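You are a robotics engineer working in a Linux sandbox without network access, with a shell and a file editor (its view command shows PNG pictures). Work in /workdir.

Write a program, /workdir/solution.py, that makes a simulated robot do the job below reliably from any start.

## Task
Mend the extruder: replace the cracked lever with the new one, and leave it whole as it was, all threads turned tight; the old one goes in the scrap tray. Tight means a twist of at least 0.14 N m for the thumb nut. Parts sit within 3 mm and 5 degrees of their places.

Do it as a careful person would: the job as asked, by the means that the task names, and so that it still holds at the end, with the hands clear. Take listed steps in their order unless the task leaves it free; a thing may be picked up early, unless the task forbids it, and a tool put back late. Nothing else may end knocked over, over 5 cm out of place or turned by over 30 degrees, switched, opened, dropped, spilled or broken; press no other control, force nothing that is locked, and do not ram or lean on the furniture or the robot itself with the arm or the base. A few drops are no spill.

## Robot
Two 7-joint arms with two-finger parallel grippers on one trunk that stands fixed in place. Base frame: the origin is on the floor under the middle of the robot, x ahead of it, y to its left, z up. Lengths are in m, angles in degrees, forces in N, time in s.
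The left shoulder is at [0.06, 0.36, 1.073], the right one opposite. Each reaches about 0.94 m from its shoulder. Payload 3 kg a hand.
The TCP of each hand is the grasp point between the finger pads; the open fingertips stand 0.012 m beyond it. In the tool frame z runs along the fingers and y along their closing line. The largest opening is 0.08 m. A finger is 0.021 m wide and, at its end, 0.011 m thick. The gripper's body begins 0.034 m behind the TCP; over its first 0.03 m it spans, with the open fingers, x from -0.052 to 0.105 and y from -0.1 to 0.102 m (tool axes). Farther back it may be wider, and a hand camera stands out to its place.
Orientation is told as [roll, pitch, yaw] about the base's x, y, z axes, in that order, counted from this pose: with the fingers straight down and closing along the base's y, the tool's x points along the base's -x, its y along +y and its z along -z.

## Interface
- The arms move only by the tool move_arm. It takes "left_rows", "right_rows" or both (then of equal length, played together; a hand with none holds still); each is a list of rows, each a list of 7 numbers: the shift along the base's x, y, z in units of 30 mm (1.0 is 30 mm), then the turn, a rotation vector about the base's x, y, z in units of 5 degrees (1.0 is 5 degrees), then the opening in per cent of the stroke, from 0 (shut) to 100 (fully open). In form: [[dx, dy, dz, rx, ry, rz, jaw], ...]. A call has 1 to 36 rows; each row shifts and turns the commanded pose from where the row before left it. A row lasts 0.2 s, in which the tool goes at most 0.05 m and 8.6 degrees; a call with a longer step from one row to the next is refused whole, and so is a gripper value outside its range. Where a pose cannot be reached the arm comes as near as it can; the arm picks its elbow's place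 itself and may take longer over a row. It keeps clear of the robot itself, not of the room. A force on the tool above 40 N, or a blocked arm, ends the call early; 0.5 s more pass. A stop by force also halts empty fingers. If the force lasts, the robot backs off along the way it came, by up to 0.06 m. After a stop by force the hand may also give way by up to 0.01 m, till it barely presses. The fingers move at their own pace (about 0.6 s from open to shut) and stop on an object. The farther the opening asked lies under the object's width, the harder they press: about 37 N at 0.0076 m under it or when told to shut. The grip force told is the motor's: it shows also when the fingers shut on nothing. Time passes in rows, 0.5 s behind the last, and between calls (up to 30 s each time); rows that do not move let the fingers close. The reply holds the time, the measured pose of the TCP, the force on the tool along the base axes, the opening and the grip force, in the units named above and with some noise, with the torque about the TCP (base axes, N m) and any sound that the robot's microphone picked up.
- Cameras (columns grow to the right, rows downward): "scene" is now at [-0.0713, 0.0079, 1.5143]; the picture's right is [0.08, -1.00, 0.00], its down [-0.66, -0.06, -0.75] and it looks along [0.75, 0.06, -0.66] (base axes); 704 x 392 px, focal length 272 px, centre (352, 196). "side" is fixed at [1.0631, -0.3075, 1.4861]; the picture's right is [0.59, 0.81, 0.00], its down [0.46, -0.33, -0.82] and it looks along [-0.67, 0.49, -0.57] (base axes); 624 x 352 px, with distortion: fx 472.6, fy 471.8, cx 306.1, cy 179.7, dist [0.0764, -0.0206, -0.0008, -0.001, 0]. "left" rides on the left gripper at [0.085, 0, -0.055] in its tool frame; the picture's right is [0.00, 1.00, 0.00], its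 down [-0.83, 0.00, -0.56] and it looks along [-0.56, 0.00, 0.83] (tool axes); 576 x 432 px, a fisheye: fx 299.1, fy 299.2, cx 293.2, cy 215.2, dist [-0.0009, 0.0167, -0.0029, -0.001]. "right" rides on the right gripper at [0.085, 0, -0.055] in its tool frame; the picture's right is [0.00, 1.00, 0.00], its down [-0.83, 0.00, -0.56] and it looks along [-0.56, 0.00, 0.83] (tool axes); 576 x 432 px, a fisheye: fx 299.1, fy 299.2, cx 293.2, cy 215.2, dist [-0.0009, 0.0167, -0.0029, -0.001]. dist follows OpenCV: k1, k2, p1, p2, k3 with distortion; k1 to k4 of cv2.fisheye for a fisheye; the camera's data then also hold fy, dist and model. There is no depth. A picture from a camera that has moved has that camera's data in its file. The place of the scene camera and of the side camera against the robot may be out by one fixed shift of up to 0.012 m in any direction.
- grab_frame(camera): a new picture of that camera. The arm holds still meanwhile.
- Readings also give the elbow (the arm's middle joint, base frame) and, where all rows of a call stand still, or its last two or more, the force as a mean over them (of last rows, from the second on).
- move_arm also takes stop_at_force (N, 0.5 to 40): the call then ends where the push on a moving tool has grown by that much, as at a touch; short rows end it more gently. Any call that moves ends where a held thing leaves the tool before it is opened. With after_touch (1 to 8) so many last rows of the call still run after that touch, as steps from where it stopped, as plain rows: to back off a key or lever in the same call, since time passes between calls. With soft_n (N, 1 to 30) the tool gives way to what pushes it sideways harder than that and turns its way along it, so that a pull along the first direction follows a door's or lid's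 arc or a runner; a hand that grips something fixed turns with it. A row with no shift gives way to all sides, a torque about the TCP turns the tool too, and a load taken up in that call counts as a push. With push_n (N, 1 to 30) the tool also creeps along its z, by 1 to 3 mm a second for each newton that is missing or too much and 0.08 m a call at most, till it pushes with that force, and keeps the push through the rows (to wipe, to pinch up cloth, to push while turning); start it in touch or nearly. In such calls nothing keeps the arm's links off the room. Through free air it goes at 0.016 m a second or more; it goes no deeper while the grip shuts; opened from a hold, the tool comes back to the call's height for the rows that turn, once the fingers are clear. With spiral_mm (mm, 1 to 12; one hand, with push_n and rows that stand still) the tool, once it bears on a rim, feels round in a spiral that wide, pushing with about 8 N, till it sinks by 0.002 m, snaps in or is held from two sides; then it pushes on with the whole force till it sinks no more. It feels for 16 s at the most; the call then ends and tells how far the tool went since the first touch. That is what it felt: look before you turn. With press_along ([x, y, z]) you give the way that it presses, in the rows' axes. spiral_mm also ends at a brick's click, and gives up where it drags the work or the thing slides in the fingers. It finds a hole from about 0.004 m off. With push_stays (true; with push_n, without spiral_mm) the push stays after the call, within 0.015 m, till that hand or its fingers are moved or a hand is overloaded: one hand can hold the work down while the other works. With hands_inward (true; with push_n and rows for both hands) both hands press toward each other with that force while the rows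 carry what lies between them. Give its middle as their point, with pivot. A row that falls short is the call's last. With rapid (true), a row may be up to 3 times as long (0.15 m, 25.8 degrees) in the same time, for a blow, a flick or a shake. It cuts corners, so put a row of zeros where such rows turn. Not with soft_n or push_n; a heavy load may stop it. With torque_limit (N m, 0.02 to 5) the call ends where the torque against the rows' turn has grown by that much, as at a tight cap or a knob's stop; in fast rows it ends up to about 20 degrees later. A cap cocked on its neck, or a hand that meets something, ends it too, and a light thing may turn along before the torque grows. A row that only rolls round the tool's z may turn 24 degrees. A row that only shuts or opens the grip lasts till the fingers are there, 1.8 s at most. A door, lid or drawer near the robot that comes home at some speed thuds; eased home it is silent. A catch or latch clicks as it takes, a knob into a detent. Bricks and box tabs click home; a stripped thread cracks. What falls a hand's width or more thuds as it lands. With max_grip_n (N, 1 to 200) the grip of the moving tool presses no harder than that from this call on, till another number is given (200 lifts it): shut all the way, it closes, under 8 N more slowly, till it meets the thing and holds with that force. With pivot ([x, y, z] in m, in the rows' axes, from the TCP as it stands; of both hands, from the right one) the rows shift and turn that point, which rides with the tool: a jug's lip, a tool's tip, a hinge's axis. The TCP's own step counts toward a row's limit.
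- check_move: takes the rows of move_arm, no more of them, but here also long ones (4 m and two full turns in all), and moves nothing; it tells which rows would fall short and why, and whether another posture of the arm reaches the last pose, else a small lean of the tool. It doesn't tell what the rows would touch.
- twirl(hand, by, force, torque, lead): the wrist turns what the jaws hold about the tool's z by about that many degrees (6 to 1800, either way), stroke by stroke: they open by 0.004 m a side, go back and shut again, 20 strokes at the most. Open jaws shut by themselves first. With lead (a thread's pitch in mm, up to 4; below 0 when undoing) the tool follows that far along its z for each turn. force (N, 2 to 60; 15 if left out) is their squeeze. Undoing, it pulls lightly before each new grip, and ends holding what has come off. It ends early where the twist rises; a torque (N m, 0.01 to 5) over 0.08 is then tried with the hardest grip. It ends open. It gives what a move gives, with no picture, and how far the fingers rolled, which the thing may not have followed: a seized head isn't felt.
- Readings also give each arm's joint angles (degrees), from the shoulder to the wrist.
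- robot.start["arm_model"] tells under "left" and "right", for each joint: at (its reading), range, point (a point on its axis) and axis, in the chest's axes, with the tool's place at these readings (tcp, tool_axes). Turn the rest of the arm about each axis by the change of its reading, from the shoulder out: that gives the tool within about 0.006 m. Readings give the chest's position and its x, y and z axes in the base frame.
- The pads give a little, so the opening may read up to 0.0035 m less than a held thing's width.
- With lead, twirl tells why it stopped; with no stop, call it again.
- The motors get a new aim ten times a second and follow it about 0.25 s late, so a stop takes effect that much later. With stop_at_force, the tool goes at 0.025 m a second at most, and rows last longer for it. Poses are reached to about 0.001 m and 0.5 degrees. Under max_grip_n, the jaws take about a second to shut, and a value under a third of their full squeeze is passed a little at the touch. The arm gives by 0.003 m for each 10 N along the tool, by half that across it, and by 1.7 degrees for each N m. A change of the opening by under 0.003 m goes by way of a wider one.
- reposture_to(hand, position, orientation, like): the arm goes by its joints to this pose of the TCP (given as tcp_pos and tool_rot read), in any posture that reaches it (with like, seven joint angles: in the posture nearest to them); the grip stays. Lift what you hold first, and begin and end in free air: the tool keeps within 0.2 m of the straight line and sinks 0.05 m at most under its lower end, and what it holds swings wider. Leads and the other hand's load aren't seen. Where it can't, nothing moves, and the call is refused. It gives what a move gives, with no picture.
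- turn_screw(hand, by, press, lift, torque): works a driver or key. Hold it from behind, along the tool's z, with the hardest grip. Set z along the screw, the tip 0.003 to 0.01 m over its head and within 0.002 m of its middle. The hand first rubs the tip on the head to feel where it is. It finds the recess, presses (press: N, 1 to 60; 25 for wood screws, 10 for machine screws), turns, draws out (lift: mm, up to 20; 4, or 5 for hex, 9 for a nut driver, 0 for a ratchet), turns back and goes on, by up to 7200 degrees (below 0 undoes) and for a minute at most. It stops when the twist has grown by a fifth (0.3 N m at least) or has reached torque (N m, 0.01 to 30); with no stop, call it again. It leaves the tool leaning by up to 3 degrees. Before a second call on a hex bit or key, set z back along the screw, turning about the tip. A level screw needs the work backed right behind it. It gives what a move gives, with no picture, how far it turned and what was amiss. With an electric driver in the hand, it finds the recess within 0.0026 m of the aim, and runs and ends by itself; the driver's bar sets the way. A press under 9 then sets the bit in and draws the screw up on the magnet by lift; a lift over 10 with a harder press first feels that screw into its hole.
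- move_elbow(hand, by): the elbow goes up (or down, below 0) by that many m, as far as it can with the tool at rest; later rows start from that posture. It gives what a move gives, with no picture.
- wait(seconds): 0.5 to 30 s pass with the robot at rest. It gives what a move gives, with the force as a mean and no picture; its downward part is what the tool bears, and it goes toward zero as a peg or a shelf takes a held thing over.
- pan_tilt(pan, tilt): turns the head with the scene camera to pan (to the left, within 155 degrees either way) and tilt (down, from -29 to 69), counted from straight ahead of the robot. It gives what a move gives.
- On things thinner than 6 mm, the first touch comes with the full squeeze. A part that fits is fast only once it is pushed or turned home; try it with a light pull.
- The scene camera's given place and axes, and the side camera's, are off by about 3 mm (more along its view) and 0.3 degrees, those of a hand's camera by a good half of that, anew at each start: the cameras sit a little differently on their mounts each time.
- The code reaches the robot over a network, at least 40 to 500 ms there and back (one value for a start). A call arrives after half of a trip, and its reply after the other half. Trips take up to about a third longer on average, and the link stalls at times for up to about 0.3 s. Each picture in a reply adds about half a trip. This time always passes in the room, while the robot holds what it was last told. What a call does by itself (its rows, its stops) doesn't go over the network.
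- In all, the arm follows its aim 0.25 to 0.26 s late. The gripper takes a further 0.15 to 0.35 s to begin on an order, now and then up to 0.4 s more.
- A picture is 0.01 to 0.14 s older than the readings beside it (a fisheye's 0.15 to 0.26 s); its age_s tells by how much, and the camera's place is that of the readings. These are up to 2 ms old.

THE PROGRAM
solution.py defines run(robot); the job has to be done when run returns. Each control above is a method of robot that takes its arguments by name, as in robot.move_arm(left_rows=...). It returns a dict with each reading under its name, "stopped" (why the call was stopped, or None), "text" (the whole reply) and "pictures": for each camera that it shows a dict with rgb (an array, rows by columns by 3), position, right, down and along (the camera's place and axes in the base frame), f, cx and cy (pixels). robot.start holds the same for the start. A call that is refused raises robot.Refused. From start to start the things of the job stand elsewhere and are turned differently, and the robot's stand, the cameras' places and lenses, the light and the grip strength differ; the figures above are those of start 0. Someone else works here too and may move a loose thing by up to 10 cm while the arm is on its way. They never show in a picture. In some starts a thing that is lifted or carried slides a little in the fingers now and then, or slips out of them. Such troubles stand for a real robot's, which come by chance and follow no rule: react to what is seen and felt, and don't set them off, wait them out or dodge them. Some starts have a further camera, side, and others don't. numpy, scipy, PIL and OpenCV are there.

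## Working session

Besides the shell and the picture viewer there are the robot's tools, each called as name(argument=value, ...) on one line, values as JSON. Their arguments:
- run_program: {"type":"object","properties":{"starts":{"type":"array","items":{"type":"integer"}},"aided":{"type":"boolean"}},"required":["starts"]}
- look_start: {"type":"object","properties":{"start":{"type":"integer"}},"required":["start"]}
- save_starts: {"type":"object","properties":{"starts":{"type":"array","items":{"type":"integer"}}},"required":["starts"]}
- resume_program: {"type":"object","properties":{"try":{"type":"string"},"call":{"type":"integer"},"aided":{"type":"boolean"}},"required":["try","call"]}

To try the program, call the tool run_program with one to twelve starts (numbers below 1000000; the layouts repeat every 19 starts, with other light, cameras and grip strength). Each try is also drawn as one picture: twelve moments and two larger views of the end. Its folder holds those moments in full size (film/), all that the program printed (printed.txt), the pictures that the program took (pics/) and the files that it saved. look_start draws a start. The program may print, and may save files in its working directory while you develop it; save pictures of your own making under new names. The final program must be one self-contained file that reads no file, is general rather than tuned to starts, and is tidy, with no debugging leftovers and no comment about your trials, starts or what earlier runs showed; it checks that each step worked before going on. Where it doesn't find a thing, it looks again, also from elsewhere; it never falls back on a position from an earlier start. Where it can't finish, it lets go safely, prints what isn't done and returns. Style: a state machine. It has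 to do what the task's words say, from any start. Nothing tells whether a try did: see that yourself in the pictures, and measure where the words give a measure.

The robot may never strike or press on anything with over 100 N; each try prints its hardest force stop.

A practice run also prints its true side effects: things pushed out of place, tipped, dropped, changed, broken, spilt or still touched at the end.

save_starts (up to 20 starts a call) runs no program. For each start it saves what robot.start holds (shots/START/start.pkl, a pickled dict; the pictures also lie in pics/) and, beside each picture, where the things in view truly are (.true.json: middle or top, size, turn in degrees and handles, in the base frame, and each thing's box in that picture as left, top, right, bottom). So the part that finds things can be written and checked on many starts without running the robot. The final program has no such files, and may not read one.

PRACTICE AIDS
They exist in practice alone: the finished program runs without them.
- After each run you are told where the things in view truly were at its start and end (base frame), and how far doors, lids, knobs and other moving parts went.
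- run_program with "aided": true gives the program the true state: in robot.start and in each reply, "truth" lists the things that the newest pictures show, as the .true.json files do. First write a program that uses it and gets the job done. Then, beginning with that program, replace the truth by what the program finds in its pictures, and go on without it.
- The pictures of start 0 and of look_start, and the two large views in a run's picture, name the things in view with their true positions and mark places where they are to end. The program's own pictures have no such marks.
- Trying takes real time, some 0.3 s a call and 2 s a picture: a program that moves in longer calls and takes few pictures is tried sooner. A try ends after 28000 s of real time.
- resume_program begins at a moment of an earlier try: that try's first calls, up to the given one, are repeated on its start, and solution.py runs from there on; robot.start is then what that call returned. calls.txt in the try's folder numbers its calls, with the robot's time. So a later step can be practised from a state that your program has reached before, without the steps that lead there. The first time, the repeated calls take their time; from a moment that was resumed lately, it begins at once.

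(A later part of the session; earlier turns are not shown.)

```bash
cd /workdir; sed -n 30,80p runs/007_start0/printed.txt | cut -c1-250
```

```text
shut 60.8 [ 0.  -0.3  2.1] [0.1, 0.1, 159.9] F [0.2, 0.1, 0.1] T [0.01, 0.02, -0.01] gap 0.0192 21.4 j7 -172.4  ['left_mean force: [0.03, -0.05, -0.07]', 'right_mean force: [0.19, 0.0, -0.07]'] [(0.981, -91.0, 0)]
turned 64.4 [-0.4 -0.4  2.8] [0.1, 0.3, 80.4] F [-4.9, 1.7, -2.5] T [-0.03, 0.02, -0.01] gap 0.0192 21.2 j7 95.2  ['left_mean force: [-4.73, 1.1, -3.15]', 'right_mean force: [0.35, -0.1, -0.13]'] [(0.982, -171.0, 0)]
back 68.4 [-0.4 -0.2  3.2] [0.2, 0.3, 159.9] F [-0.5, 0.1, 0.6] T [0.0, -0.02, 0.0] gap 0.0333 0.1 j7 -172.4  [] [(0.982, -171.0, 0)]
shut 70.6 [-0.4 -0.1  3.1] [0.2, 0.3, 160.0] F [-0.3, -1.3, 0.1] T [-0.02, -0.01, 0.0] gap 0.0196 21.7 j7 -172.3  ['left_mean force: [-0.12, 0.12, 0.13]', 'right_mean force: [0.0, -0.11, -0.07]'] [(0.982, -171.0, 0)]
turned 74.1 [-0.1  0.1  4.8] [0.1, 0.2, 80.0] F [-0.2, -0.5, -0.7] T [-0.01, -0.03, 0.02] gap 0.0192 20.9 j7 95.0  ['left_mean force: [-0.25, 0.22, 0.07]', 'right_mean force: [0.02, -0.01, -0.17]'] [(0.984, 112.0, 0)]
pull 75.3 [0.  0.5 7.2] [0.1, 0.2, 79.9] F [-0.6, 0.0, 0.0] T [0.03, -0.01, -0.01] gap 0.0192 20.9 j7 95.1  ['left_mean force: [0.27, 0.15, -0.13]', 'right_mean force: [-0.02, 0.16, -0.03]'] [(0.986, 112.0, 0)]
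off 76.5 [ 0.8  0.3 18.3] [0.1, 0.2, 80.0] F [0.5, 0.2, -0.9] T [-0.01, 0.0, -0.01] gap 0.0192 21.0 j7 95.2  ['left_mean force: [-0.01, -0.15, 0.18]', 'right_mean force: [-0.14, -0.03, 0.11]'] [(0.997, 112.0, 0)]
touch 78.9 [-0.1  0.8  3.4] [0.2, 0.3, 79.9] F [-3.9, 0.5, 0.1] T [0.02, 0.01, -0.01] gap 0.0192 21.1 j7 94.9 stopped in row 9 (left hand): the force on the tool changed by as much as was asked; the commanded pose now lies on the row's line, as far a
on 83.8 [-0.8  0.4  2.9] [0.3, 0.2, 160.2] F [-3.0, -0.6, 2.0] T [-0.07, -0.01, -0.01] gap 0.0197 11.0 j7 -172.2  ['left_mean force: [-3.44, 0.42, 1.54]', 'right_mean force: [-0.13, -0.05, -0.23]'] [(0.982, -165.0, 0)]
back 87.8 [0.  0.1 1.6] [0.1, 0.0, 80.3] F [0.4, 0.1, -0.2] T [0.0, -0.03, 0.0] gap 0.0336 0.1 j7 95.9  [] [(0.982, -165.0, 0)]
shut 89.7 [-0.3  0.1  1.8] [0.1, 0.1, 80.2] F [0.1, 0.3, 0.1] T [0.0, -0.02, -0.04] gap 0.0198 10.0 j7 95.8  ['left_mean force: [-0.2, 0.12, 0.24]', 'right_mean force: [0.03, 0.02, 0.06]'] [(0.982, -165.0, 0)]
on 93.1 [-0.3  0.1  1.3] [0.3, 0.0, 159.6] F [-3.8, 0.5, -0.5] T [0.01, 0.02, -0.06] gap 0.0198 9.8 j7 -172.4  ['left_mean force: [-3.29, 0.35, -0.04]', 'right_mean force: [-0.02, 0.08, -0.02]'] [(0.981, -87.0, 0)]
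back 97.1 [-0.3 -0.1  1.1] [0.1, 0.1, 80.1] F [0.1, -0.3, 0.4] T [-0.01, 0.0, 0.02] gap 0.0339 0.1 j7 95.3  [] [(0.981, -87.0, 0)]
shut 98.8 [-0.3  0.2  1.1] [0.1, 0.1, 80.0] F [0.4, 0.0, 0.1] T [0.01, -0.02, 0.01] gap 0.0206 5.6 j7 95.3  ['left_mean force: [-0.02, -0.05, 0.13]', 'right_mean force: [0.02, 0.14, 0.08]'] [(0.981, -87.0, 0)]
on 102.2 [-0.4  0.1  0.7] [-0.1, -0.1, 159.6] F [-2.7, 0.9, 0.9] T [0.04, -0.01, -0.03] gap 0.0206 6.2 j7 -172.4  ['left_mean force: [-3.3, 1.62, -0.44]', 'right_mean force: [0.03, -0.24, -0.03]'] [(0.98, -7.0, 0)]
back 106.2 [ 0.8 -0.   0.2] [0.1, 0.3, 80.0] F [0.2, 0.2, 0.0] T [-0.01, -0.02, -0.02] gap 0.0333 0.0 j7 95.5  [] [(0.98, -7.0, 0)]
shut 108.0 [-0.4 -0.1  0.3] [0.2, 0.3, 79.9] F [-3.7, 0.1, 0.3] T [-0.02, 0.0, 0.01] gap 0.0205 6.6 j7 95.5  ['left_mean force: [-1.32, 0.3, 0.28]', 'right_mean force: [0.06, -0.06, 0.01]'] [(0.98, -7.0, 0)]
on 111.4 [-0.7 -0.1 -0.2] [-0.1, 0.1, 160.1] F [-0.1, 1.5, 0.4] T [-0.03, -0.03, -0.03] gap 0.0205 6.8 j7 -172.1  ['left_mean force: [-0.19, 1.02, -0.2]', 'right_mean force: [-0.1, 0.18, 0.07]'] [(0.98, 75.0, 0)]
back 115.3 [-0.5 -0.7 -0.8] [0.1, 0.2, 79.9] F [0.3, 0.0, 0.0] T [0.05, -0.02, -0.04] gap 0.0334 0.0 j7 95.2  [] [(0.98, 75.0, 0)]
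shut 117.3 [-0.5 -0.4 -0.7] [0.2, 0.2, 79.8] F [-3.4, 0.5, 0.8] T [0.02, -0.01, 0.0] gap 0.0199 10.0 j7 95.1  ['left_mean force: [-0.96, 0.16, 0.13]', 'right_mean force: [-0.2, -0.07, 0.01]'] [(0.98, 75.0, 0)]
on 121.4 [-0.1  0.1 -1.2] [-0.1, 0.0, 159.9] F [0.9, -0.3, -1.8] T [0.08, -0.01, -0.02] gap 0.0196 10.4 j7 -171.9  ['left_mean force: [0.0, -0.24, -0.33]', 'right_mean force: [0.0, 0.19, -0.14]'] [(0.979, 159.0, 0)]
back 126.2 [ 0.9 -0.2 -0.7] [0.2, 0.0, 79.8] F [-0.1, 0.1, -0.1] T [0.02, -0.03, -0.02] gap 0.0334 0.0 j7 95.0  [] [(0.979, 159.0, 0)]
shut 128.1 [-0.3 -0.2 -0.6] [0.3, 0.0, 79.8] F [-4.6, 0.4, -0.1] T [0.04, -0.01, -0.01] gap 0.02 10.2 j7 95.0  ['left_mean force: [-1.54, 0.45, 0.19]', 'right_mean force: [0.06, 0.08, -0.13]'] [(0.979, 159.0, 0)]
on 129.4 [-0.3 -0.  -0.9] [0.5, -0.1, 31.2] F [-0.1, 2.9, 0.5] T [0.0, -0.04, 0.11] gap 0.0201 9.2 j7 49.3 stopped in row 4 (left hand): the torque grew by the amount asked; the commanded pose is now the measured one [] [(0.979, 114.0, 0)]
ready 134.8 [0.3 0.5 0.4] [0.0, -0.4, 59.9] F [0.1, 0.4, 0.7] T [0.0, -0.01, 0.02] gap 0.0334 0.0 j7 76.7  ['left_mean force: [0.09, -0.25, 0.0]', 'right_mean force: [-0.32, 0.29, 0.09]'] [(0.979, 114.0, 0)]
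twirl 176.5 [ 0.2  0.8 -0.4] [-0.2, -0.4, -130.0] F [0.7, 0.2, 0.5] T [0.01, 0.0, 0.03] gap 0.032 0.1 j7 -103.9  ['left_mean force: [0.47, 0.23, 0.04]', 'right_mean force: [-0.14, -0.03, -0.05]', 'fingers rolled: 360.0'] [(0.979, 96.0, 0)]
-0.1, -0.2]
right_mean force: [-0.14, -0.03, -0.05]
right_torque: [0.03, -0.01, 0.0]
right_finger_gap: 0.0802
right_gripper_force: 0.1
right_joint angles: [20.9, -10.2, 5.4, 112.8, 1.0, 77.4, 26.0]
right_elbow: [0.0801, -0.3452, 1.3958]
chest position: [-0.0, 0.0001, 1.0729]
chest axes: [[1.0, 0.0, 0.0], [0.0, 1.0, 0.0], [0.0, 0.0, 1.0]]
head pan, tilt: [4.9, 41.4]
fingers rolled: 360.0
strokes: 5
shut 183.7 [ 0.6  1.5 -0.8] [-0.2, 0.0, 59.8] F [-0.3, 0.8, -0.7] T [-0.11, -0.24, 0.04] gap 0.0189 37.1 j7 78.1  ['left_mean force: [-0.34, 0.25, 0.43]', 'right_mean force: [-0.09, 0.14, 0.11]'] [(0.979, 96.0, 0)]
tight 184.8 [ 0.7  1.5 -0.8] [-0.2, 0.0, 59.0] F [0.8, -0.9, 0.6] T [0.07, 0.22, 0.16] gap 0.0189 37.3 j7 77.4  ['left_mean force: [0.18, -0.31, 0.53]', 'right_mean force: [-0.07, 0.01, -0.22]'] [(0.979, 95.0, 0)]
tight 186.0 [ 0.7  1.5 -0.8] [-0.2, 0.1, 58.2] F [-2.4, 0.3, 0.2] T [-0.05, -0.18, 0.1] gap 0.019 37.4 j7 76.5  ['left_mean force: [-0.14, -0.17, 0.78]', 'right_mean force: [-0.05, 0.17, -0.16]'] [(0.979, 95.0, 0)]
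tight 187.2 [ 0.7  1.5 -0.8] [-0.2, 0.1, 57.3] F [1.5, -0.2, -0.1] T [-0.01, 0.19, 0.17] gap 0.019 37.3 j7 75.7  ['left_mean force: [0.15, -0.27, 0.47]', 'right_mean force: [0.01, 0.06, 0.21]'] [(0.979, 94.0, 0)]
tight 188.3 [ 0.7  1.5 -0.8] [-0.3, 0.1, 56.2] F [5.8, -1.3, 0.0] T [-0.02, 0.08, 0.24] gap 0.019 37.4 j7 74.6  ['left_mean force: [3.54, -0.28, 0.33]', 'right_mean force: [0.07, -0.45, -0.12]'] [(0.979, 93.0, 0)]
tight 189.5 [ 0.7  1.5 -0.8] [-0.4, 0.1, 55.4] F [7.3, -1.3, 0.4] T [0.15, 0.22, 0.08] gap 0.019 37.2 j7 73.8  ['left_mean force: [4.01, -0.34, 0.24]', 'right_mean force: [-0.09, -0.22, 0.04]'] [(0.979, 93.0, 0)]
tight 190.7 [ 0.8  1.4 -0.8] [-0.4, 0.1, 51.2] F [4.4, 0.9, 0.5] T [0.19, 0.03, 0.17] gap 0.019 36.6 j7 69.8  ['left_mean force: [4.47, 0.44, 0.09]', 'right_mean force: [0.16, 0.2, -0.01]'] [(0.979, 89.0, 0)]
tight 191.9 [ 0.8  1.3 -0.8] [-0.4, 0.1, 47.4] F [4.7, -2.0, -0.5] T [0.09, -0.1, 0.17] gap 0.019 37.3 j7 66.2  ['left_mean force: [4.44, -0.45, 0.07]', 'right_mean force: [0.23, -0.27, 0.18]'] [(0.979, 86.0, 0)]
tight 193.1 [ 0.8  1.1 -0.8] [-0.4, -0.1, 43.4] F [3.5, 0.3, 0.4] T [-0.1, -0.08, 0.32] gap 0.0191 37.1 j7 62.5  ['left_mean force: [4.12, -1.37, -0.07]', 'right_mean force: [0.04, 0.08, 0.04]'] [(0.979, 83.0, 0)]
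tight 194.2 [ 0.6  0.8 -0.8] [-0.4, -0.2, 39.3] F [4.7, -1.0, -0.2] T [-0.06, 0.07, 0.24] gap 0.0191 36.9 j7 58.7  ['left_mean force: [4.76, -0.48, 0.24]', 'right_mean force: [0.23, 0.12, -0.01]'] [(0.979, 80.0, 0)]
tight 195.4 [ 0.5  0.6 -0.8] [-0.2, 0.2, 35.5] F [1.5, -2.5, 0.4] T [0.16, 0.16, 0.29] gap 0.0195 37.5 j7 54.8  ['left_mean force: [0.77, -1.77, 0.35]', 'right_mean force: [0.25, 0.23, 0.21]'] [(0.979, 80.0, 0)]
tight 196.6 [ 1.   0.9 -0.8] [-0.1, 0.2, 31.5] F [2.7, -3.5, -0.1] T [-0.2, 0.0, 0.23] gap 0.0195 37.0 j7 51.0  ['left_mean force: [3.19, -3.13, 0.0]', 'right_mean force: [-0.21, -0.1, 0.14]'] [(0.979, 79.0, 0)]
tight 197.8 [ 0.7  0.6 -0.8] [-0.3, 0.2, 27.3] F [2.9, -2.4, -0.5] T [-0.02, -0.13, 0.17] gap 0.0199 36.7 j7 47.0  ['left_mean force: [4.26, -3.5, -0.01]', 'right_mean force: [-0.2, 0.03, -0.02]'] [(0.979, 79.0, 0)]
```

```bash
cd /workdir; ls -la . src dev runs; cat src/10_geometry.py src/20_shapes.py
```

```text
.:
total 44
drwxr-xr-x  9 agent agent 4096 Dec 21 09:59 .
drwxr-xr-x 22 root  root  4096 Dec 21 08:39 ..
drwxr-xr-x  2 agent agent 4096 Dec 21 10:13 dev
drwxr-xr-x  2 agent agent 4096 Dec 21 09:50 pics
drwxr-xr-x  9 agent agent 4096 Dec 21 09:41 runs
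drwxr-xr-x 21 agent agent 4096 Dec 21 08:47 shots
-rw-r--r--  1 agent agent 7308 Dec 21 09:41 solution.py
drwxr-xr-x  2 agent agent 4096 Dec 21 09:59 src
drwxr-xr-x  3 agent agent 4096 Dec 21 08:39 start0
drwxr-xr-x  2 agent agent 4096 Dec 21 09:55 v

dev:
total 92
drwxr-xr-x 2 agent agent 4096 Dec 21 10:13 .
drwxr-xr-x 9 agent agent 4096 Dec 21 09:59 ..
-rw-r--r-- 1 agent agent 3350 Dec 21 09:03 base.py
-rw-r--r-- 1 agent agent 3155 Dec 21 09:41 base2.py
-rw-r--r-- 1 agent agent 1631 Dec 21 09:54 chroma.py
-rw-r--r-- 1 agent agent  793 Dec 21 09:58 col.py
-rw-r--r-- 1 agent agent  455 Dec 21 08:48 e1.py
-rw-r--r-- 1 agent agent 1209 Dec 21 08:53 e2.py
-rw-r--r-- 1 agent agent 1413 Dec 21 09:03 e3.py
-rw-r--r-- 1 agent agent 1630 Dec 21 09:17 e4.py
-rw-r--r-- 1 agent agent 2488 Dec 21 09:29 e5.py
-rw-r--r-- 1 agent agent 4153 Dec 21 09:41 e6.py
-rw-r--r-- 1 agent agent 1917 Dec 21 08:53 geo.py
-rw-r--r-- 1 agent agent  812 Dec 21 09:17 lay.py
-rw-r--r-- 1 agent agent 3590 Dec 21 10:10 lib.py
-rw-r--r-- 1 agent agent 2333 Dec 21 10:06 t1.py
-rw-r--r-- 1 agent agent  387 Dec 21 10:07 t2.py
-rw-r--r-- 1 agent agent 1775 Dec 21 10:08 t3.py
-rw-r--r-- 1 agent agent  583 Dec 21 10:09 t4.py
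-rw-r--r-- 1 agent agent 1192 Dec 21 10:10 t5.py
-rw-r--r-- 1 agent agent  493 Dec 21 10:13 t6.py
-rw-r--r-- 1 agent agent  848 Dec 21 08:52 view.py

runs:
total 36
drwxr-xr-x 9 agent agent 4096 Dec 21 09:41 .
drwxr-xr-x 9 agent agent 4096 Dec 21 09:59 ..
drwxr-xr-x 4 agent agent 4096 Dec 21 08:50 002_start2
drwxr-xr-x 4 agent agent 4096 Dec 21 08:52 003_start2
drwxr-xr-x 4 agent agent 4096 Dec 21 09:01 004_start2
drwxr-xr-x 4 agent agent 4096 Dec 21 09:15 005_start2
drwxr-xr-x 4 agent agent 4096 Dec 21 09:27 006_start0
drwxr-xr-x 4 agent agent 4096 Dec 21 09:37 007_start0
drwxr-xr-x 4 agent agent 4096 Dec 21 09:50 008_start0

src:
total 36
drwxr-xr-x 2 agent agent  4096 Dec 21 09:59 .
drwxr-xr-x 9 agent agent  4096 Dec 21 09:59 ..
-rw-r--r-- 1 agent agent  1833 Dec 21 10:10 10_geometry.py
-rw-r--r-- 1 agent agent  5585 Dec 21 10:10 20_shapes.py
-rw-r--r-- 1 agent agent 14849 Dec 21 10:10 30_vision.py
import collections
import functools
import itertools
import math

import cv2
import numpy as np
from scipy.spatial.transform import Rotation

MM = 0.001
UP = np.array([0.0, 0.0, 1.0])
FINGERS_DOWN = np.diag([-1.0, 1.0, -1.0])


# ---------------------------------------------------------------------------
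# Poses (4 x 4 matrices; lengths in m, angles in degrees)
# ---------------------------------------------------------------------------

def pose(shift=(0, 0, 0), turn=(0, 0, 0)):
    """The pose with this place and this rotation vector."""
    result = np.eye(4)
    result[:3, :3] = cv2.Rodrigues(np.radians(np.array(turn, float)))[0]
    result[:3, 3] = shift
    return result


def flat(x, y, z, yaw=0.0):
    return pose((x, y, z), (0, 0, yaw))


def inverse(frame):
    result = np.eye(4)
    result[:3, :3] = frame[:3, :3].T
    result[:3, 3] = -frame[:3, :3].T @ frame[:3, 3]
    return result


def apply(frame, points):
    return np.asarray(points, float) @ frame[:3, :3].T + frame[:3, 3]


def raised(frame, height):
    return flat(0, 0, height) @ frame


def unit(vectors):
    return vectors / np.maximum(np.linalg.norm(vectors, axis=-1, keepdims=True), 1e-12)


def wrap(angle):
    return (angle + 180) % 360 - 180


def yaw_of(frame):
    return math.degrees(math.atan2(frame[1, 0], frame[0, 0]))


def lean_of(frame):
    return math.degrees(math.acos(np.clip(frame[2, 2], -1, 1)))


def turn_between(start, end):
    """The rotation vector, in base axes, that turns one pose into the other."""
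    return Rotation.from_matrix(end[:3, :3] @ start[:3, :3].T).as_rotvec(degrees=True)


def apart(first, second):
    """The level distance between two poses."""
    return float(np.linalg.norm(first[:2, 3] - second[:2, 3]))


def ramp(value, low, high):
    return np.clip((value - low) / (high - low), 0, 1)


# ---------------------------------------------------------------------------
# Shapes: every thing is a few upright convex prisms (measures in mm)
# ---------------------------------------------------------------------------

def disc(x, y, radius, corners=24):
    angle = np.arange(corners) * 2 * np.pi / corners
    return np.stack([x + radius * np.cos(angle), y + radius * np.sin(angle)], 1)


def box(x0, x1, y0, y1, radius=0.0):
    """Points whose hull is a rectangle with rounded corners."""
    return np.vstack([disc(x, y, radius, 16) for x in (x0 + radius, x1 - radius) for y in (y0 + radius, y1 - radius)])


class Prism:
    """One convex piece. Only pieces with a colour are fitted to pictures."""

    def __init__(self, outline, z0, z1, colour=None, holes=()):
        outline = np.array(outline, float)
        outline = outline[cv2.convexHull(outline.astype(np.float32), returnPoints=False)[:, 0]]
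        self.outline, self.z0, self.z1 = outline * MM, z0 * MM, z1 * MM
        self.corners = np.array([(x, y, z) for x, y in self.outline for z in (self.z0, self.z1)])
        self.colour, self.holes = colour, np.array(holes, float).reshape(-1, 3) * MM
        self.sides = np.roll(self.outline, -1, 0) - self.outline
        walls = unit(np.c_[self.sides[:, 1], -self.sides[:, 0], np.zeros(len(outline))])
        self.normals = np.vstack([walls, UP, -UP])
        self.offsets = np.r_[(walls[:, :2] * self.outline).sum(1), self.z1, -self.z0]
        self.edges = self._sample_edges(walls)

    def _sample_edges(self, walls):
        """Points on the edges, each with the normals of its two faces."""
        samples = []
        count = max(1, round((self.z1 - self.z0) / (2 * MM)))
        heights = self.z0 + (np.arange(count) + 0.5) / count * (self.z1 - self.z0)
        for index, (corner, side) in enumerate(zip(self.outline, self.sides)):
            count = max(1, round(np.linalg.norm(side) / (2 * MM)))
            for share in (np.arange(count) + 0.5) / count:
                x, y = corner + share * side
                samples.append(((x, y, self.z1), UP, walls[index]))
                samples.append(((x, y, self.z0), -UP, walls[index]))
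            samples += [((*corner, z), walls[index - 1], walls[index]) for z in heights]
        return np.array(samples).transpose(1, 0, 2)

    def rims(self, z):
        """Points round the holes at this height, with the ways into the holes."""
        ring = np.c_[disc(0, 0, 1, 16), np.zeros(16)]
        points = [(x, y, z) + radius * ring for x, y, radius in self.holes]
        return np.reshape(points, (-1, 3)), np.tile(-ring, (len(self.holes), 1))

    def entry(self, eye, rays):
        """How far each ray goes before it enters the piece."""
        slope = rays @ self.normals.T
        slope[slope == 0] = 1e-12
        length = (self.offsets - self.normals @ eye) / slope
        near = np.where(slope < 0, length, 0).max(1)
        far = np.where(slope > 0, length, np.inf).min(1)
        return np.where(near < far, near, np.inf)

    def distance(self, points):
        """A lower bound of each point's distance, below zero inside."""
        return (points @ self.normals.T - self.offsets).max(1)


def middle_of(shape):
    corners = np.vstack([piece.corners for piece in shape])
    return (corners.min(0) + corners.max(0)) / 2


def lying(shape, roll):
    """The place of a shape that rests on a level plane, rolled about its x, over the origin."""
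    turned = pose(turn=(roll, 0, 0))
    corners = apply(turned, np.vstack([piece.corners for piece in shape]))
    x, y, _ = apply(turned, middle_of(shape))
    return flat(-x, -y, -corners[:, 2].min()) @ turned


STUDS = ((-30, -16), (30, -16))
PIVOT = (-21, 15)

FRAME = [
    Prism(box(-55, 55, -45, 45, 5), 0, 6),
    Prism(box(-30, 30, -26, 26), 6, 48),
    Prism(box(-40, 40, -28, 28, 6), 48.3, 54, "green"),
    Prism(box(-37, -10, -2.5, 5.5), 54, 64, "green"),
    Prism(box(-45, -37, -2.5, 5.5), 55, 63),
    Prism(disc(0, -4, 6), 54, 66),
    Prism(box(17, 26, -8, 8), 54, 65),
    Prism(disc(21.5, 23.5, 2, 8), 54, 66),
    Prism(disc(*PIVOT, 2.5, 8), 54, 66),
    *[Prism(disc(*stud, 5.8), 54, 67, "green") for stud in STUDS],
    *[Prism(disc(*stud, 2.3, 8), 67, 78) for stud in STUDS],
]
COVER = [
    Prism(box(-40, 40, -28, 28, 6), 0, 6, "green", [(0, -4, 7), *[(*stud, 3) for stud in STUDS]]),
    Prism(box(-17.8, 17.8, 8.2, 19.8), 6, 16.8, "green"),
]
NUT = [Prism(disc(0, 0, 10.25, 10), 0, 12, "grey", [(0, 0, 2.45)])]
TRAY = [Prism(box(-59.6, 59.6, -37.2, 37.2, 9), 4, 21.5, "red")]
TRAY_WALLS = [Prism(box(*side), 0, 22) for side in (
    (-60, -56, -37, 37), (56, 60, -37, 37), (-60, 60, -37.5, -33.5), (-60, 60, 33.5, 37.5))]


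def lever_shape(colour):
    """Hub with its bore, bar and idler bearing; the origin is on the bore's axis."""
    return [Prism(disc(0, 0, 7.3), 0, 12, colour, [(0, 0, 3.1)]),
            Prism([*disc(78, 0, 5.45), (4, 5.45), (4, -5.45)], 0, 12, colour),
            Prism(disc(21, -5.3, 6.3), 3, 9, "grey")]


# The hand's pieces stand along the tool's x, with outlines in its y and z.
HAND_AXES = np.array([[0, 0, 1, 0], [1, 0, 0, 0], [0, 1, 0, 0], [0, 0, 0, 1]], float)
HAND_BODY = [Prism(box(-103, 103, -120, -34), -33, 33),
             Prism(box(-26, 26, -120, -34), -53, 106),
             Prism(box(-60, 60, -300, -100), -60, 60)]


@functools.lru_cache(maxsize=None)
def finger_shape(gap_mm):
    profile = np.array([(0, 12), (0, -9), (8, -34), (27, -34), (27, -22), (13.5, 12)]) + (gap_mm / 2, 0)
    return [Prism(profile * (side, 1), -10.5, 10.5) for side in (1, -1)]
```

```bash
cd /workdir; cat src/30_vision.py
```

```text
# ---------------------------------------------------------------------------
# Pictures
# ---------------------------------------------------------------------------

class Picture:
    """One picture with its camera and the share of each colour at each pixel."""

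    def __init__(self, data, arm=None):
        self.data, self.arm = data, arm
        self.rgb = data["rgb"].astype(np.float32)
        self.told = np.eye(4)
        self.told[:3] = np.c_[data["right"], data["down"], data["along"], data["position"]]
        self.told[:3, :3] = Rotation.from_matrix(self.told[:3, :3]).as_matrix()
        self.valid = np.ones(self.rgb.shape[:2], np.float32)
        if arm:
            self.tool, self.fingers = arm.tool, finger_shape(round(arm.gap / MM))
            self.valid = self._clear_of_hand()
        self.share = self._colours()

    @property
    def camera(self):
        return self.told @ self.arm.mount if self.arm else self.told

    def _clear_of_hand(self):
        rows, columns = np.indices(self.rgb.shape[:2])
        across, down = columns - self.data["cx"], rows - self.data["cy"]
        in_lens = np.hypot(across, down) < 305
        above_body = rows < 410 - 0.00075 * across ** 2
        return (in_lens & above_body).astype(np.float32)

    def _colours(self):
        """Colours are told against that of the wooden bench."""
        level = np.log(cv2.GaussianBlur(self.rgb, (0, 0), 0.7) + 8)
        red, blue = level[..., 0] - level[..., 1], level[..., 2] - level[..., 1]
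        wood = np.array([0.1, -0.27])
        if self.arm:
            wood += np.median(red[422:, 250:330]), np.median(blue[422:, 250:330])
        for width in (0.2, 0.14):
            near = (np.hypot(red - wood[0], blue - wood[1]) < width) & (level[..., 1] > 4.7) & (self.valid > 0)
            if near.mean() > 0.02:
                wood = np.array([np.median(red[near]), np.median(blue[near])])
        red, blue = (red - wood[0]).astype(np.float32), (blue - wood[1]).astype(np.float32)
        self.chroma = red, blue
        return {
            "green": ramp(-red, 0.2, 0.36) * ramp(-blue, -0.12, 0.02),
            "orange": ramp(red, 0.14, 0.24) * ramp(-blue, 0.03, 0.15) * ramp(-red, -0.75, -0.6),
            "yellow": ramp(-blue, 0.3, 0.48) * ramp(-np.abs(red), -0.24, -0.14),
            "red": ramp(red, 0.3, 0.48) * ramp(blue, -0.1, 0.03),
            "grey": ramp(blue, 0.06, 0.16) * ramp(-np.abs(red + 0.08), -0.2, -0.12),
            "wood": ramp(-np.abs(red - 0.02), -0.18, -0.12) * ramp(-np.abs(blue + 0.06), -0.24, -0.18),
        }

    def pixels(self, rays):
        """Where rays, given in the camera's axes, fall in the picture."""
        data = self.data
        x, y, z = np.moveaxis(rays, -1, 0)
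        k = data.get("dist")
        if data.get("model") == "fisheye":
            radius = np.hypot(x, y) + 1e-12
            angle = np.minimum(np.arctan2(radius, z), 1.4)
            square = angle * angle
            scale = angle * (1 + square * (k[0] + square * (k[1] + square * (k[2] + square * k[3])))) / radius
        else:
            scale = 1 / np.maximum(z, 1e-6)
        return np.stack([data["cx"] + data["f"] * x * scale, data["cy"] + data.get("fy", data["f"]) * y * scale], -1)

    def sample(self, layer, rays):
        """A layer of the picture along a two-dimensional array of rays."""
        spots = np.clip(self.pixels(rays), -9, 9999).astype(np.float32)
        return cv2.remap(layer, spots[..., 0], spots[..., 1], cv2.INTER_LINEAR)

    def first_hits(self, rays, scene):
        """For rays in the camera's axes: the first piece that each meets, or None."""
        if self.arm:
            scene = scene + [(self.fingers, self.tool @ HAND_AXES)]
        pieces, lengths = [None], [np.full(len(rays), 99.0)]
        for shape, place in scene:
            camera = inverse(place) @ self.camera
            local = rays @ camera[:3, :3].T
            pieces += shape
            lengths += [piece.entry(camera[:3, 3], local) for piece in shape]
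        return pieces, np.argmin(lengths, 0)


# ---------------------------------------------------------------------------
# Fitting shapes to the edges in pictures
# ---------------------------------------------------------------------------

PIXEL = 1 / 299.0
EDGE_WEIGHT = 0.5
EDGE_BIAS = 0.15
Edges = collections.namedtuple("Edges", "points planes worth wanted")


def visible_edges(picture, shape, place, scene):
    """Outline and hole points of a shape that the picture should show.

    Yields the piece, whether they are a hole's, the points, their rays and the
    ways across the edge, out of the piece (both in the camera's axes).
    """
    view = inverse(picture.camera) @ place
    eye = inverse(view)[:3, 3]
    groups = []
    for piece in shape:
        if piece.colour:
            points, first, second = piece.edges
            facing = [((eye - points) * face).sum(1) > 0 for face in (first, second)]
            on_end = facing[0] & (first[:, 2] != 0)
            shown = on_end if piece.colour == "grey" and on_end.any() else facing[0] != facing[1]
            outward = np.where(on_end[:, None], second, first + second)
            groups.append((piece, False, points[shown], np.cross(first, second)[shown], outward[shown]))
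            if len(piece.holes) and on_end.any():
                points, inward = piece.rims(points[on_end][0, 2])
                groups.append((piece, True, points, np.cross(UP, inward), inward))
    for piece, is_hole, points, along, outward in groups:
        rays = unit(points - eye)
        across = unit(np.cross(along, rays))
        across *= np.sign((across * outward).sum(1, keepdims=True))
        rays, across = rays @ view[:3, :3].T, across @ view[:3, :3].T
        probes = rays + np.array([-2.5, -0.7, 0.7, 3.5])[:, None, None] * PIXEL * across
        pieces, hits = picture.first_hits(probes.reshape(-1, 3), scene)
        hits = hits.reshape(4, -1)
        alike = np.array([bool(other) and other.colour == piece.colour for other in pieces])[hits]
        own = np.array([other is piece for other in pieces])[hits]
        if is_hole:
            keep = own.all(0)
        elif piece.colour == "grey":
            keep = own[:2].all(0)
        else:
            keep = own[1] & alike[0] & ~alike[2:].any(0)
        if keep.any():
            keep &= picture.sample(picture.valid, probes).min(0) > 0.99
        if keep.any():
            yield piece, is_hole, points[keep], rays[keep], across[keep]


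def measure_edges(picture, shape, place, scene, reach):
    """Looks for each visible edge within `reach` pixels of where it should be.

    Gives the points that were found, for each the normal of the plane of sight
    in which it was seen and its worth, and the worth of all that were looked
    for. Small features are worth nearly as much as long outlines.
    """
    found, planes, worth, wanted = [np.zeros((0, 3))], [np.zeros((0, 3))], [], 0.0
    steps = np.arange(-2 * reach - 6, 2 * reach + 7) / 2
    middle = slice(6, -6)
    for piece, is_hole, points, rays, across in visible_edges(picture, shape, place, scene):
        line = rays[:, None] + steps[:, None] * PIXEL * across[:, None]
        colour = picture.sample(picture.rgb, line)
        slope = np.linalg.norm(np.roll(colour, 1, 1) - np.roll(colour, -1, 1), axis=2)
        share = picture.sample(picture.share[piece.colour], line)
        light = colour.sum(2) + 30

        def inside(values):
            return (values[:, 1:-11] + values[:, 2:-10] + values[:, 3:-9]) / 3

        def outside(values):
            return (values[:, 9:-3] + values[:, 10:-2] + values[:, 11:-1]) / 3

        likely = inside(share) - outside(share)
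        if is_hole or piece.colour == "grey":
            darker = ramp(1 - outside(light) / inside(light), 0.05, 0.3)
            likely = np.maximum(likely, darker * (1 if is_hole else inside(share)))
        peak = (slope[:, middle] >= slope[:, 5:-7]) & (slope[:, middle] > slope[:, 7:-5])
        score = peak * likely * np.sqrt(slope[:, middle]) / (1 + (steps[middle] / (reach + 1)) ** 2)
        best, row = score.argmax(1), np.arange(len(points))
        good = (likely[row, best] > 0.4) & (slope[row, best + 6] > 8) & peak[row, best]
        before, top, after = (slope[row, best + 6 + k] for k in (-1, 0, 1))
        shift = steps[best + 6] + 0.25 * (after - before) / np.maximum(2 * top - before - after, 1e-6)
        found.append(points[good])
        planes.append(unit(across - (shift * PIXEL)[:, None] * rays)[good])
        worth += [1 / (len(points) + 15)] * good.sum()
        wanted += len(points) / (len(points) + 15)
    return Edges(np.vstack(found), np.vstack(planes), np.array(worth), wanted)


def misses(view, edges):
    """By how many pixels the points, seen under this view, miss their edges."""
    return (unit(apply(view, edges.points)) * edges.planes).sum(1) / PIXEL


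def agreement(seen, errors):
    """From 0 to 1: how well the edges that were looked for are where they should be."""
    worth = np.concatenate([edges.worth for edges in seen])
    return float((worth / (1 + (errors / 1.3) ** 4)).sum() / max(sum(edges.wanted for edges in seen), 0.8))


def settle_values(residuals, values, softness):
    """Robust least squares; the values are scaled so that each has a prior of 0 +- 1."""
    for _ in range(5):
        base = residuals(values)
        slopes = np.array([(residuals(values + 1e-4 * step) - base) / 1e-4 for step in np.eye(len(values))])
        weighted = slopes * (EDGE_WEIGHT / (1 + (base / softness) ** 2))
        values = values - np.linalg.solve(weighted @ slopes.T + np.eye(len(values)), weighted @ base + values)
    return values


def fit(pictures, shape, guess, scene, spread, axes=None, reaches=(8, 4, 2, 2)):
    """Moves a shape onto its edges in the pictures.

    `spread` tells how far off the guess may be: three shifts in mm and three
    turns in degrees, along and about `axes`. Gives the place and the share of
    its edges that were found there.
    """
    if axes is None:
        axes = flat(*apply(guess, middle_of(shape)))
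    scale = np.array(spread, float) * ([MM] * 3 + [1] * 3)
    local, cameras = inverse(axes) @ guess, [inverse(picture.camera) for picture in pictures]

    def place_for(values):
        return axes @ pose(*(values[:6] * scale).reshape(2, 3)) @ local

    def residuals(values):
        place = place_for(values)
        errors = [misses(camera @ place, edges) for camera, edges in zip(cameras, seen)]
        return np.concatenate(errors) + values[6] * EDGE_BIAS

    values = np.zeros(7)
    for reach in reaches:
        place = place_for(values)
        seen = [measure_edges(picture, shape, place, scene + [(shape, place)], reach) for picture in pictures]
        values = settle_values(residuals, values, max(0.5, reach / 4))
    return place_for(values), agreement(seen, residuals(values))


# ---------------------------------------------------------------------------
# Finding things that lie anywhere
# ---------------------------------------------------------------------------

class Sheet:
    """A level square of cells onto which pictures and shapes are thrown."""

    def __init__(self, middle, half, cell):
        self.cell, self.count = cell, 2 * round(half / cell) + 1
        self.corner = np.array(middle, float) - np.array([1, 1, 0]) * (self.count // 2) * cell

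    def point(self, column, row):
        return self.corner + np.stack([column, row, np.zeros_like(row)], -1) * self.cell

    def cells(self, points):
        return (np.asarray(points)[..., :2] - self.corner[:2]) / self.cell

    def throw(self, picture, layer):
        rows, columns = np.indices((self.count, self.count))
        return picture.sample(layer * picture.valid, apply(inverse(picture.camera), self.point(columns, rows)))

    def sketch(self, eye, scene, colour=None):
        """Where the things show this colour (or show at all) when seen from the eye."""
        canvas = np.zeros((self.count, self.count), np.uint8)
        pieces = [(apply(place, piece.corners), piece) for shape, place in scene for piece in shape]
        for corners, piece in sorted(pieces, key=lambda entry: entry[0][:, 2].max()):
            stretch = (eye[2] - self.corner[2]) / np.maximum(eye[2] - corners[:, 2:], 0.005)
            outline = np.round(self.cells(eye + (corners - eye) * stretch) * 8).astype(np.int32)
            cv2.fillConvexPoly(canvas, cv2.convexHull(outline), int(colour in (None, piece.colour)), shift=3)
        return canvas.astype(np.float32)

    def hidden(self, picture, scene):
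        """The cells that known things or the fingers hide in this picture."""
        if picture.arm:
            scene = scene + [(picture.fingers, picture.tool @ HAND_AXES)]
        return cv2.dilate(self.sketch(picture.camera[:3, 3], scene), np.ones((3, 3)))


def patches(picture, colour, sheet, area, scene):
    """The middles of the patches of a colour that have about this area, the likeliest first."""
    seen = sheet.throw(picture, picture.share[colour]) * (1 - sheet.hidden(picture, scene))
    mask = cv2.morphologyEx((seen > 0.5).astype(np.uint8), cv2.MORPH_OPEN, np.ones((3, 3)))
    mask = cv2.morphologyEx(mask, cv2.MORPH_CLOSE, np.ones((3, 3)))
    _, _, stats, middles = cv2.connectedComponentsWithStats(mask)
    sizes = stats[1:, cv2.CC_STAT_AREA] * sheet.cell ** 2 / area
    order = np.argsort(np.abs(np.log(sizes / 1.15)))
    return [sheet.point(*middles[1 + index]) for index in order if 0.35 < sizes[index] < 3]


def likely_places(picture, colour, layout, patch, floor, yaws, scene, count):
    """The places on the floor near a patch at which a layout of shapes best matches the colour."""
    radius = max(np.abs(apply(place, piece.corners)[:, :2]).max()
                 for shape, place in layout for piece in shape if piece.colour)
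    inner, outer = (Sheet(patch, radius * share + 0.012, 0.001) for share in (1.4, 2.1))
    shown = outer.throw(picture, np.ones_like(picture.valid)) * (1 - outer.hidden(picture, scene))
    evidence = (2 * outer.throw(picture, picture.share[colour]) - 1) * shown
    found = []
    for yaw in yaws:
        place = flat(patch[0], patch[1], floor, yaw)
        drawn = inner.sketch(picture.camera[:3, 3], [(shape, place @ at) for shape, at in layout], colour)
        scores = cv2.matchTemplate(evidence, drawn - 0.5 * (cv2.dilate(drawn, np.ones((7, 7))) - drawn), cv2.TM_CCORR)
        _, score, _, cell = cv2.minMaxLoc(scores)
        shift = (np.array(cell) - (outer.count - inner.count) / 2) * outer.cell
        found.append((score, flat(*shift, 0) @ place))
    best = []
    for _, place in sorted(found, key=lambda entry: -entry[0]):
        if len(best) < count and all(abs(wrap(yaw_of(place) - yaw_of(other))) > 15 for other in best):
            best.append(place)
    return best
```

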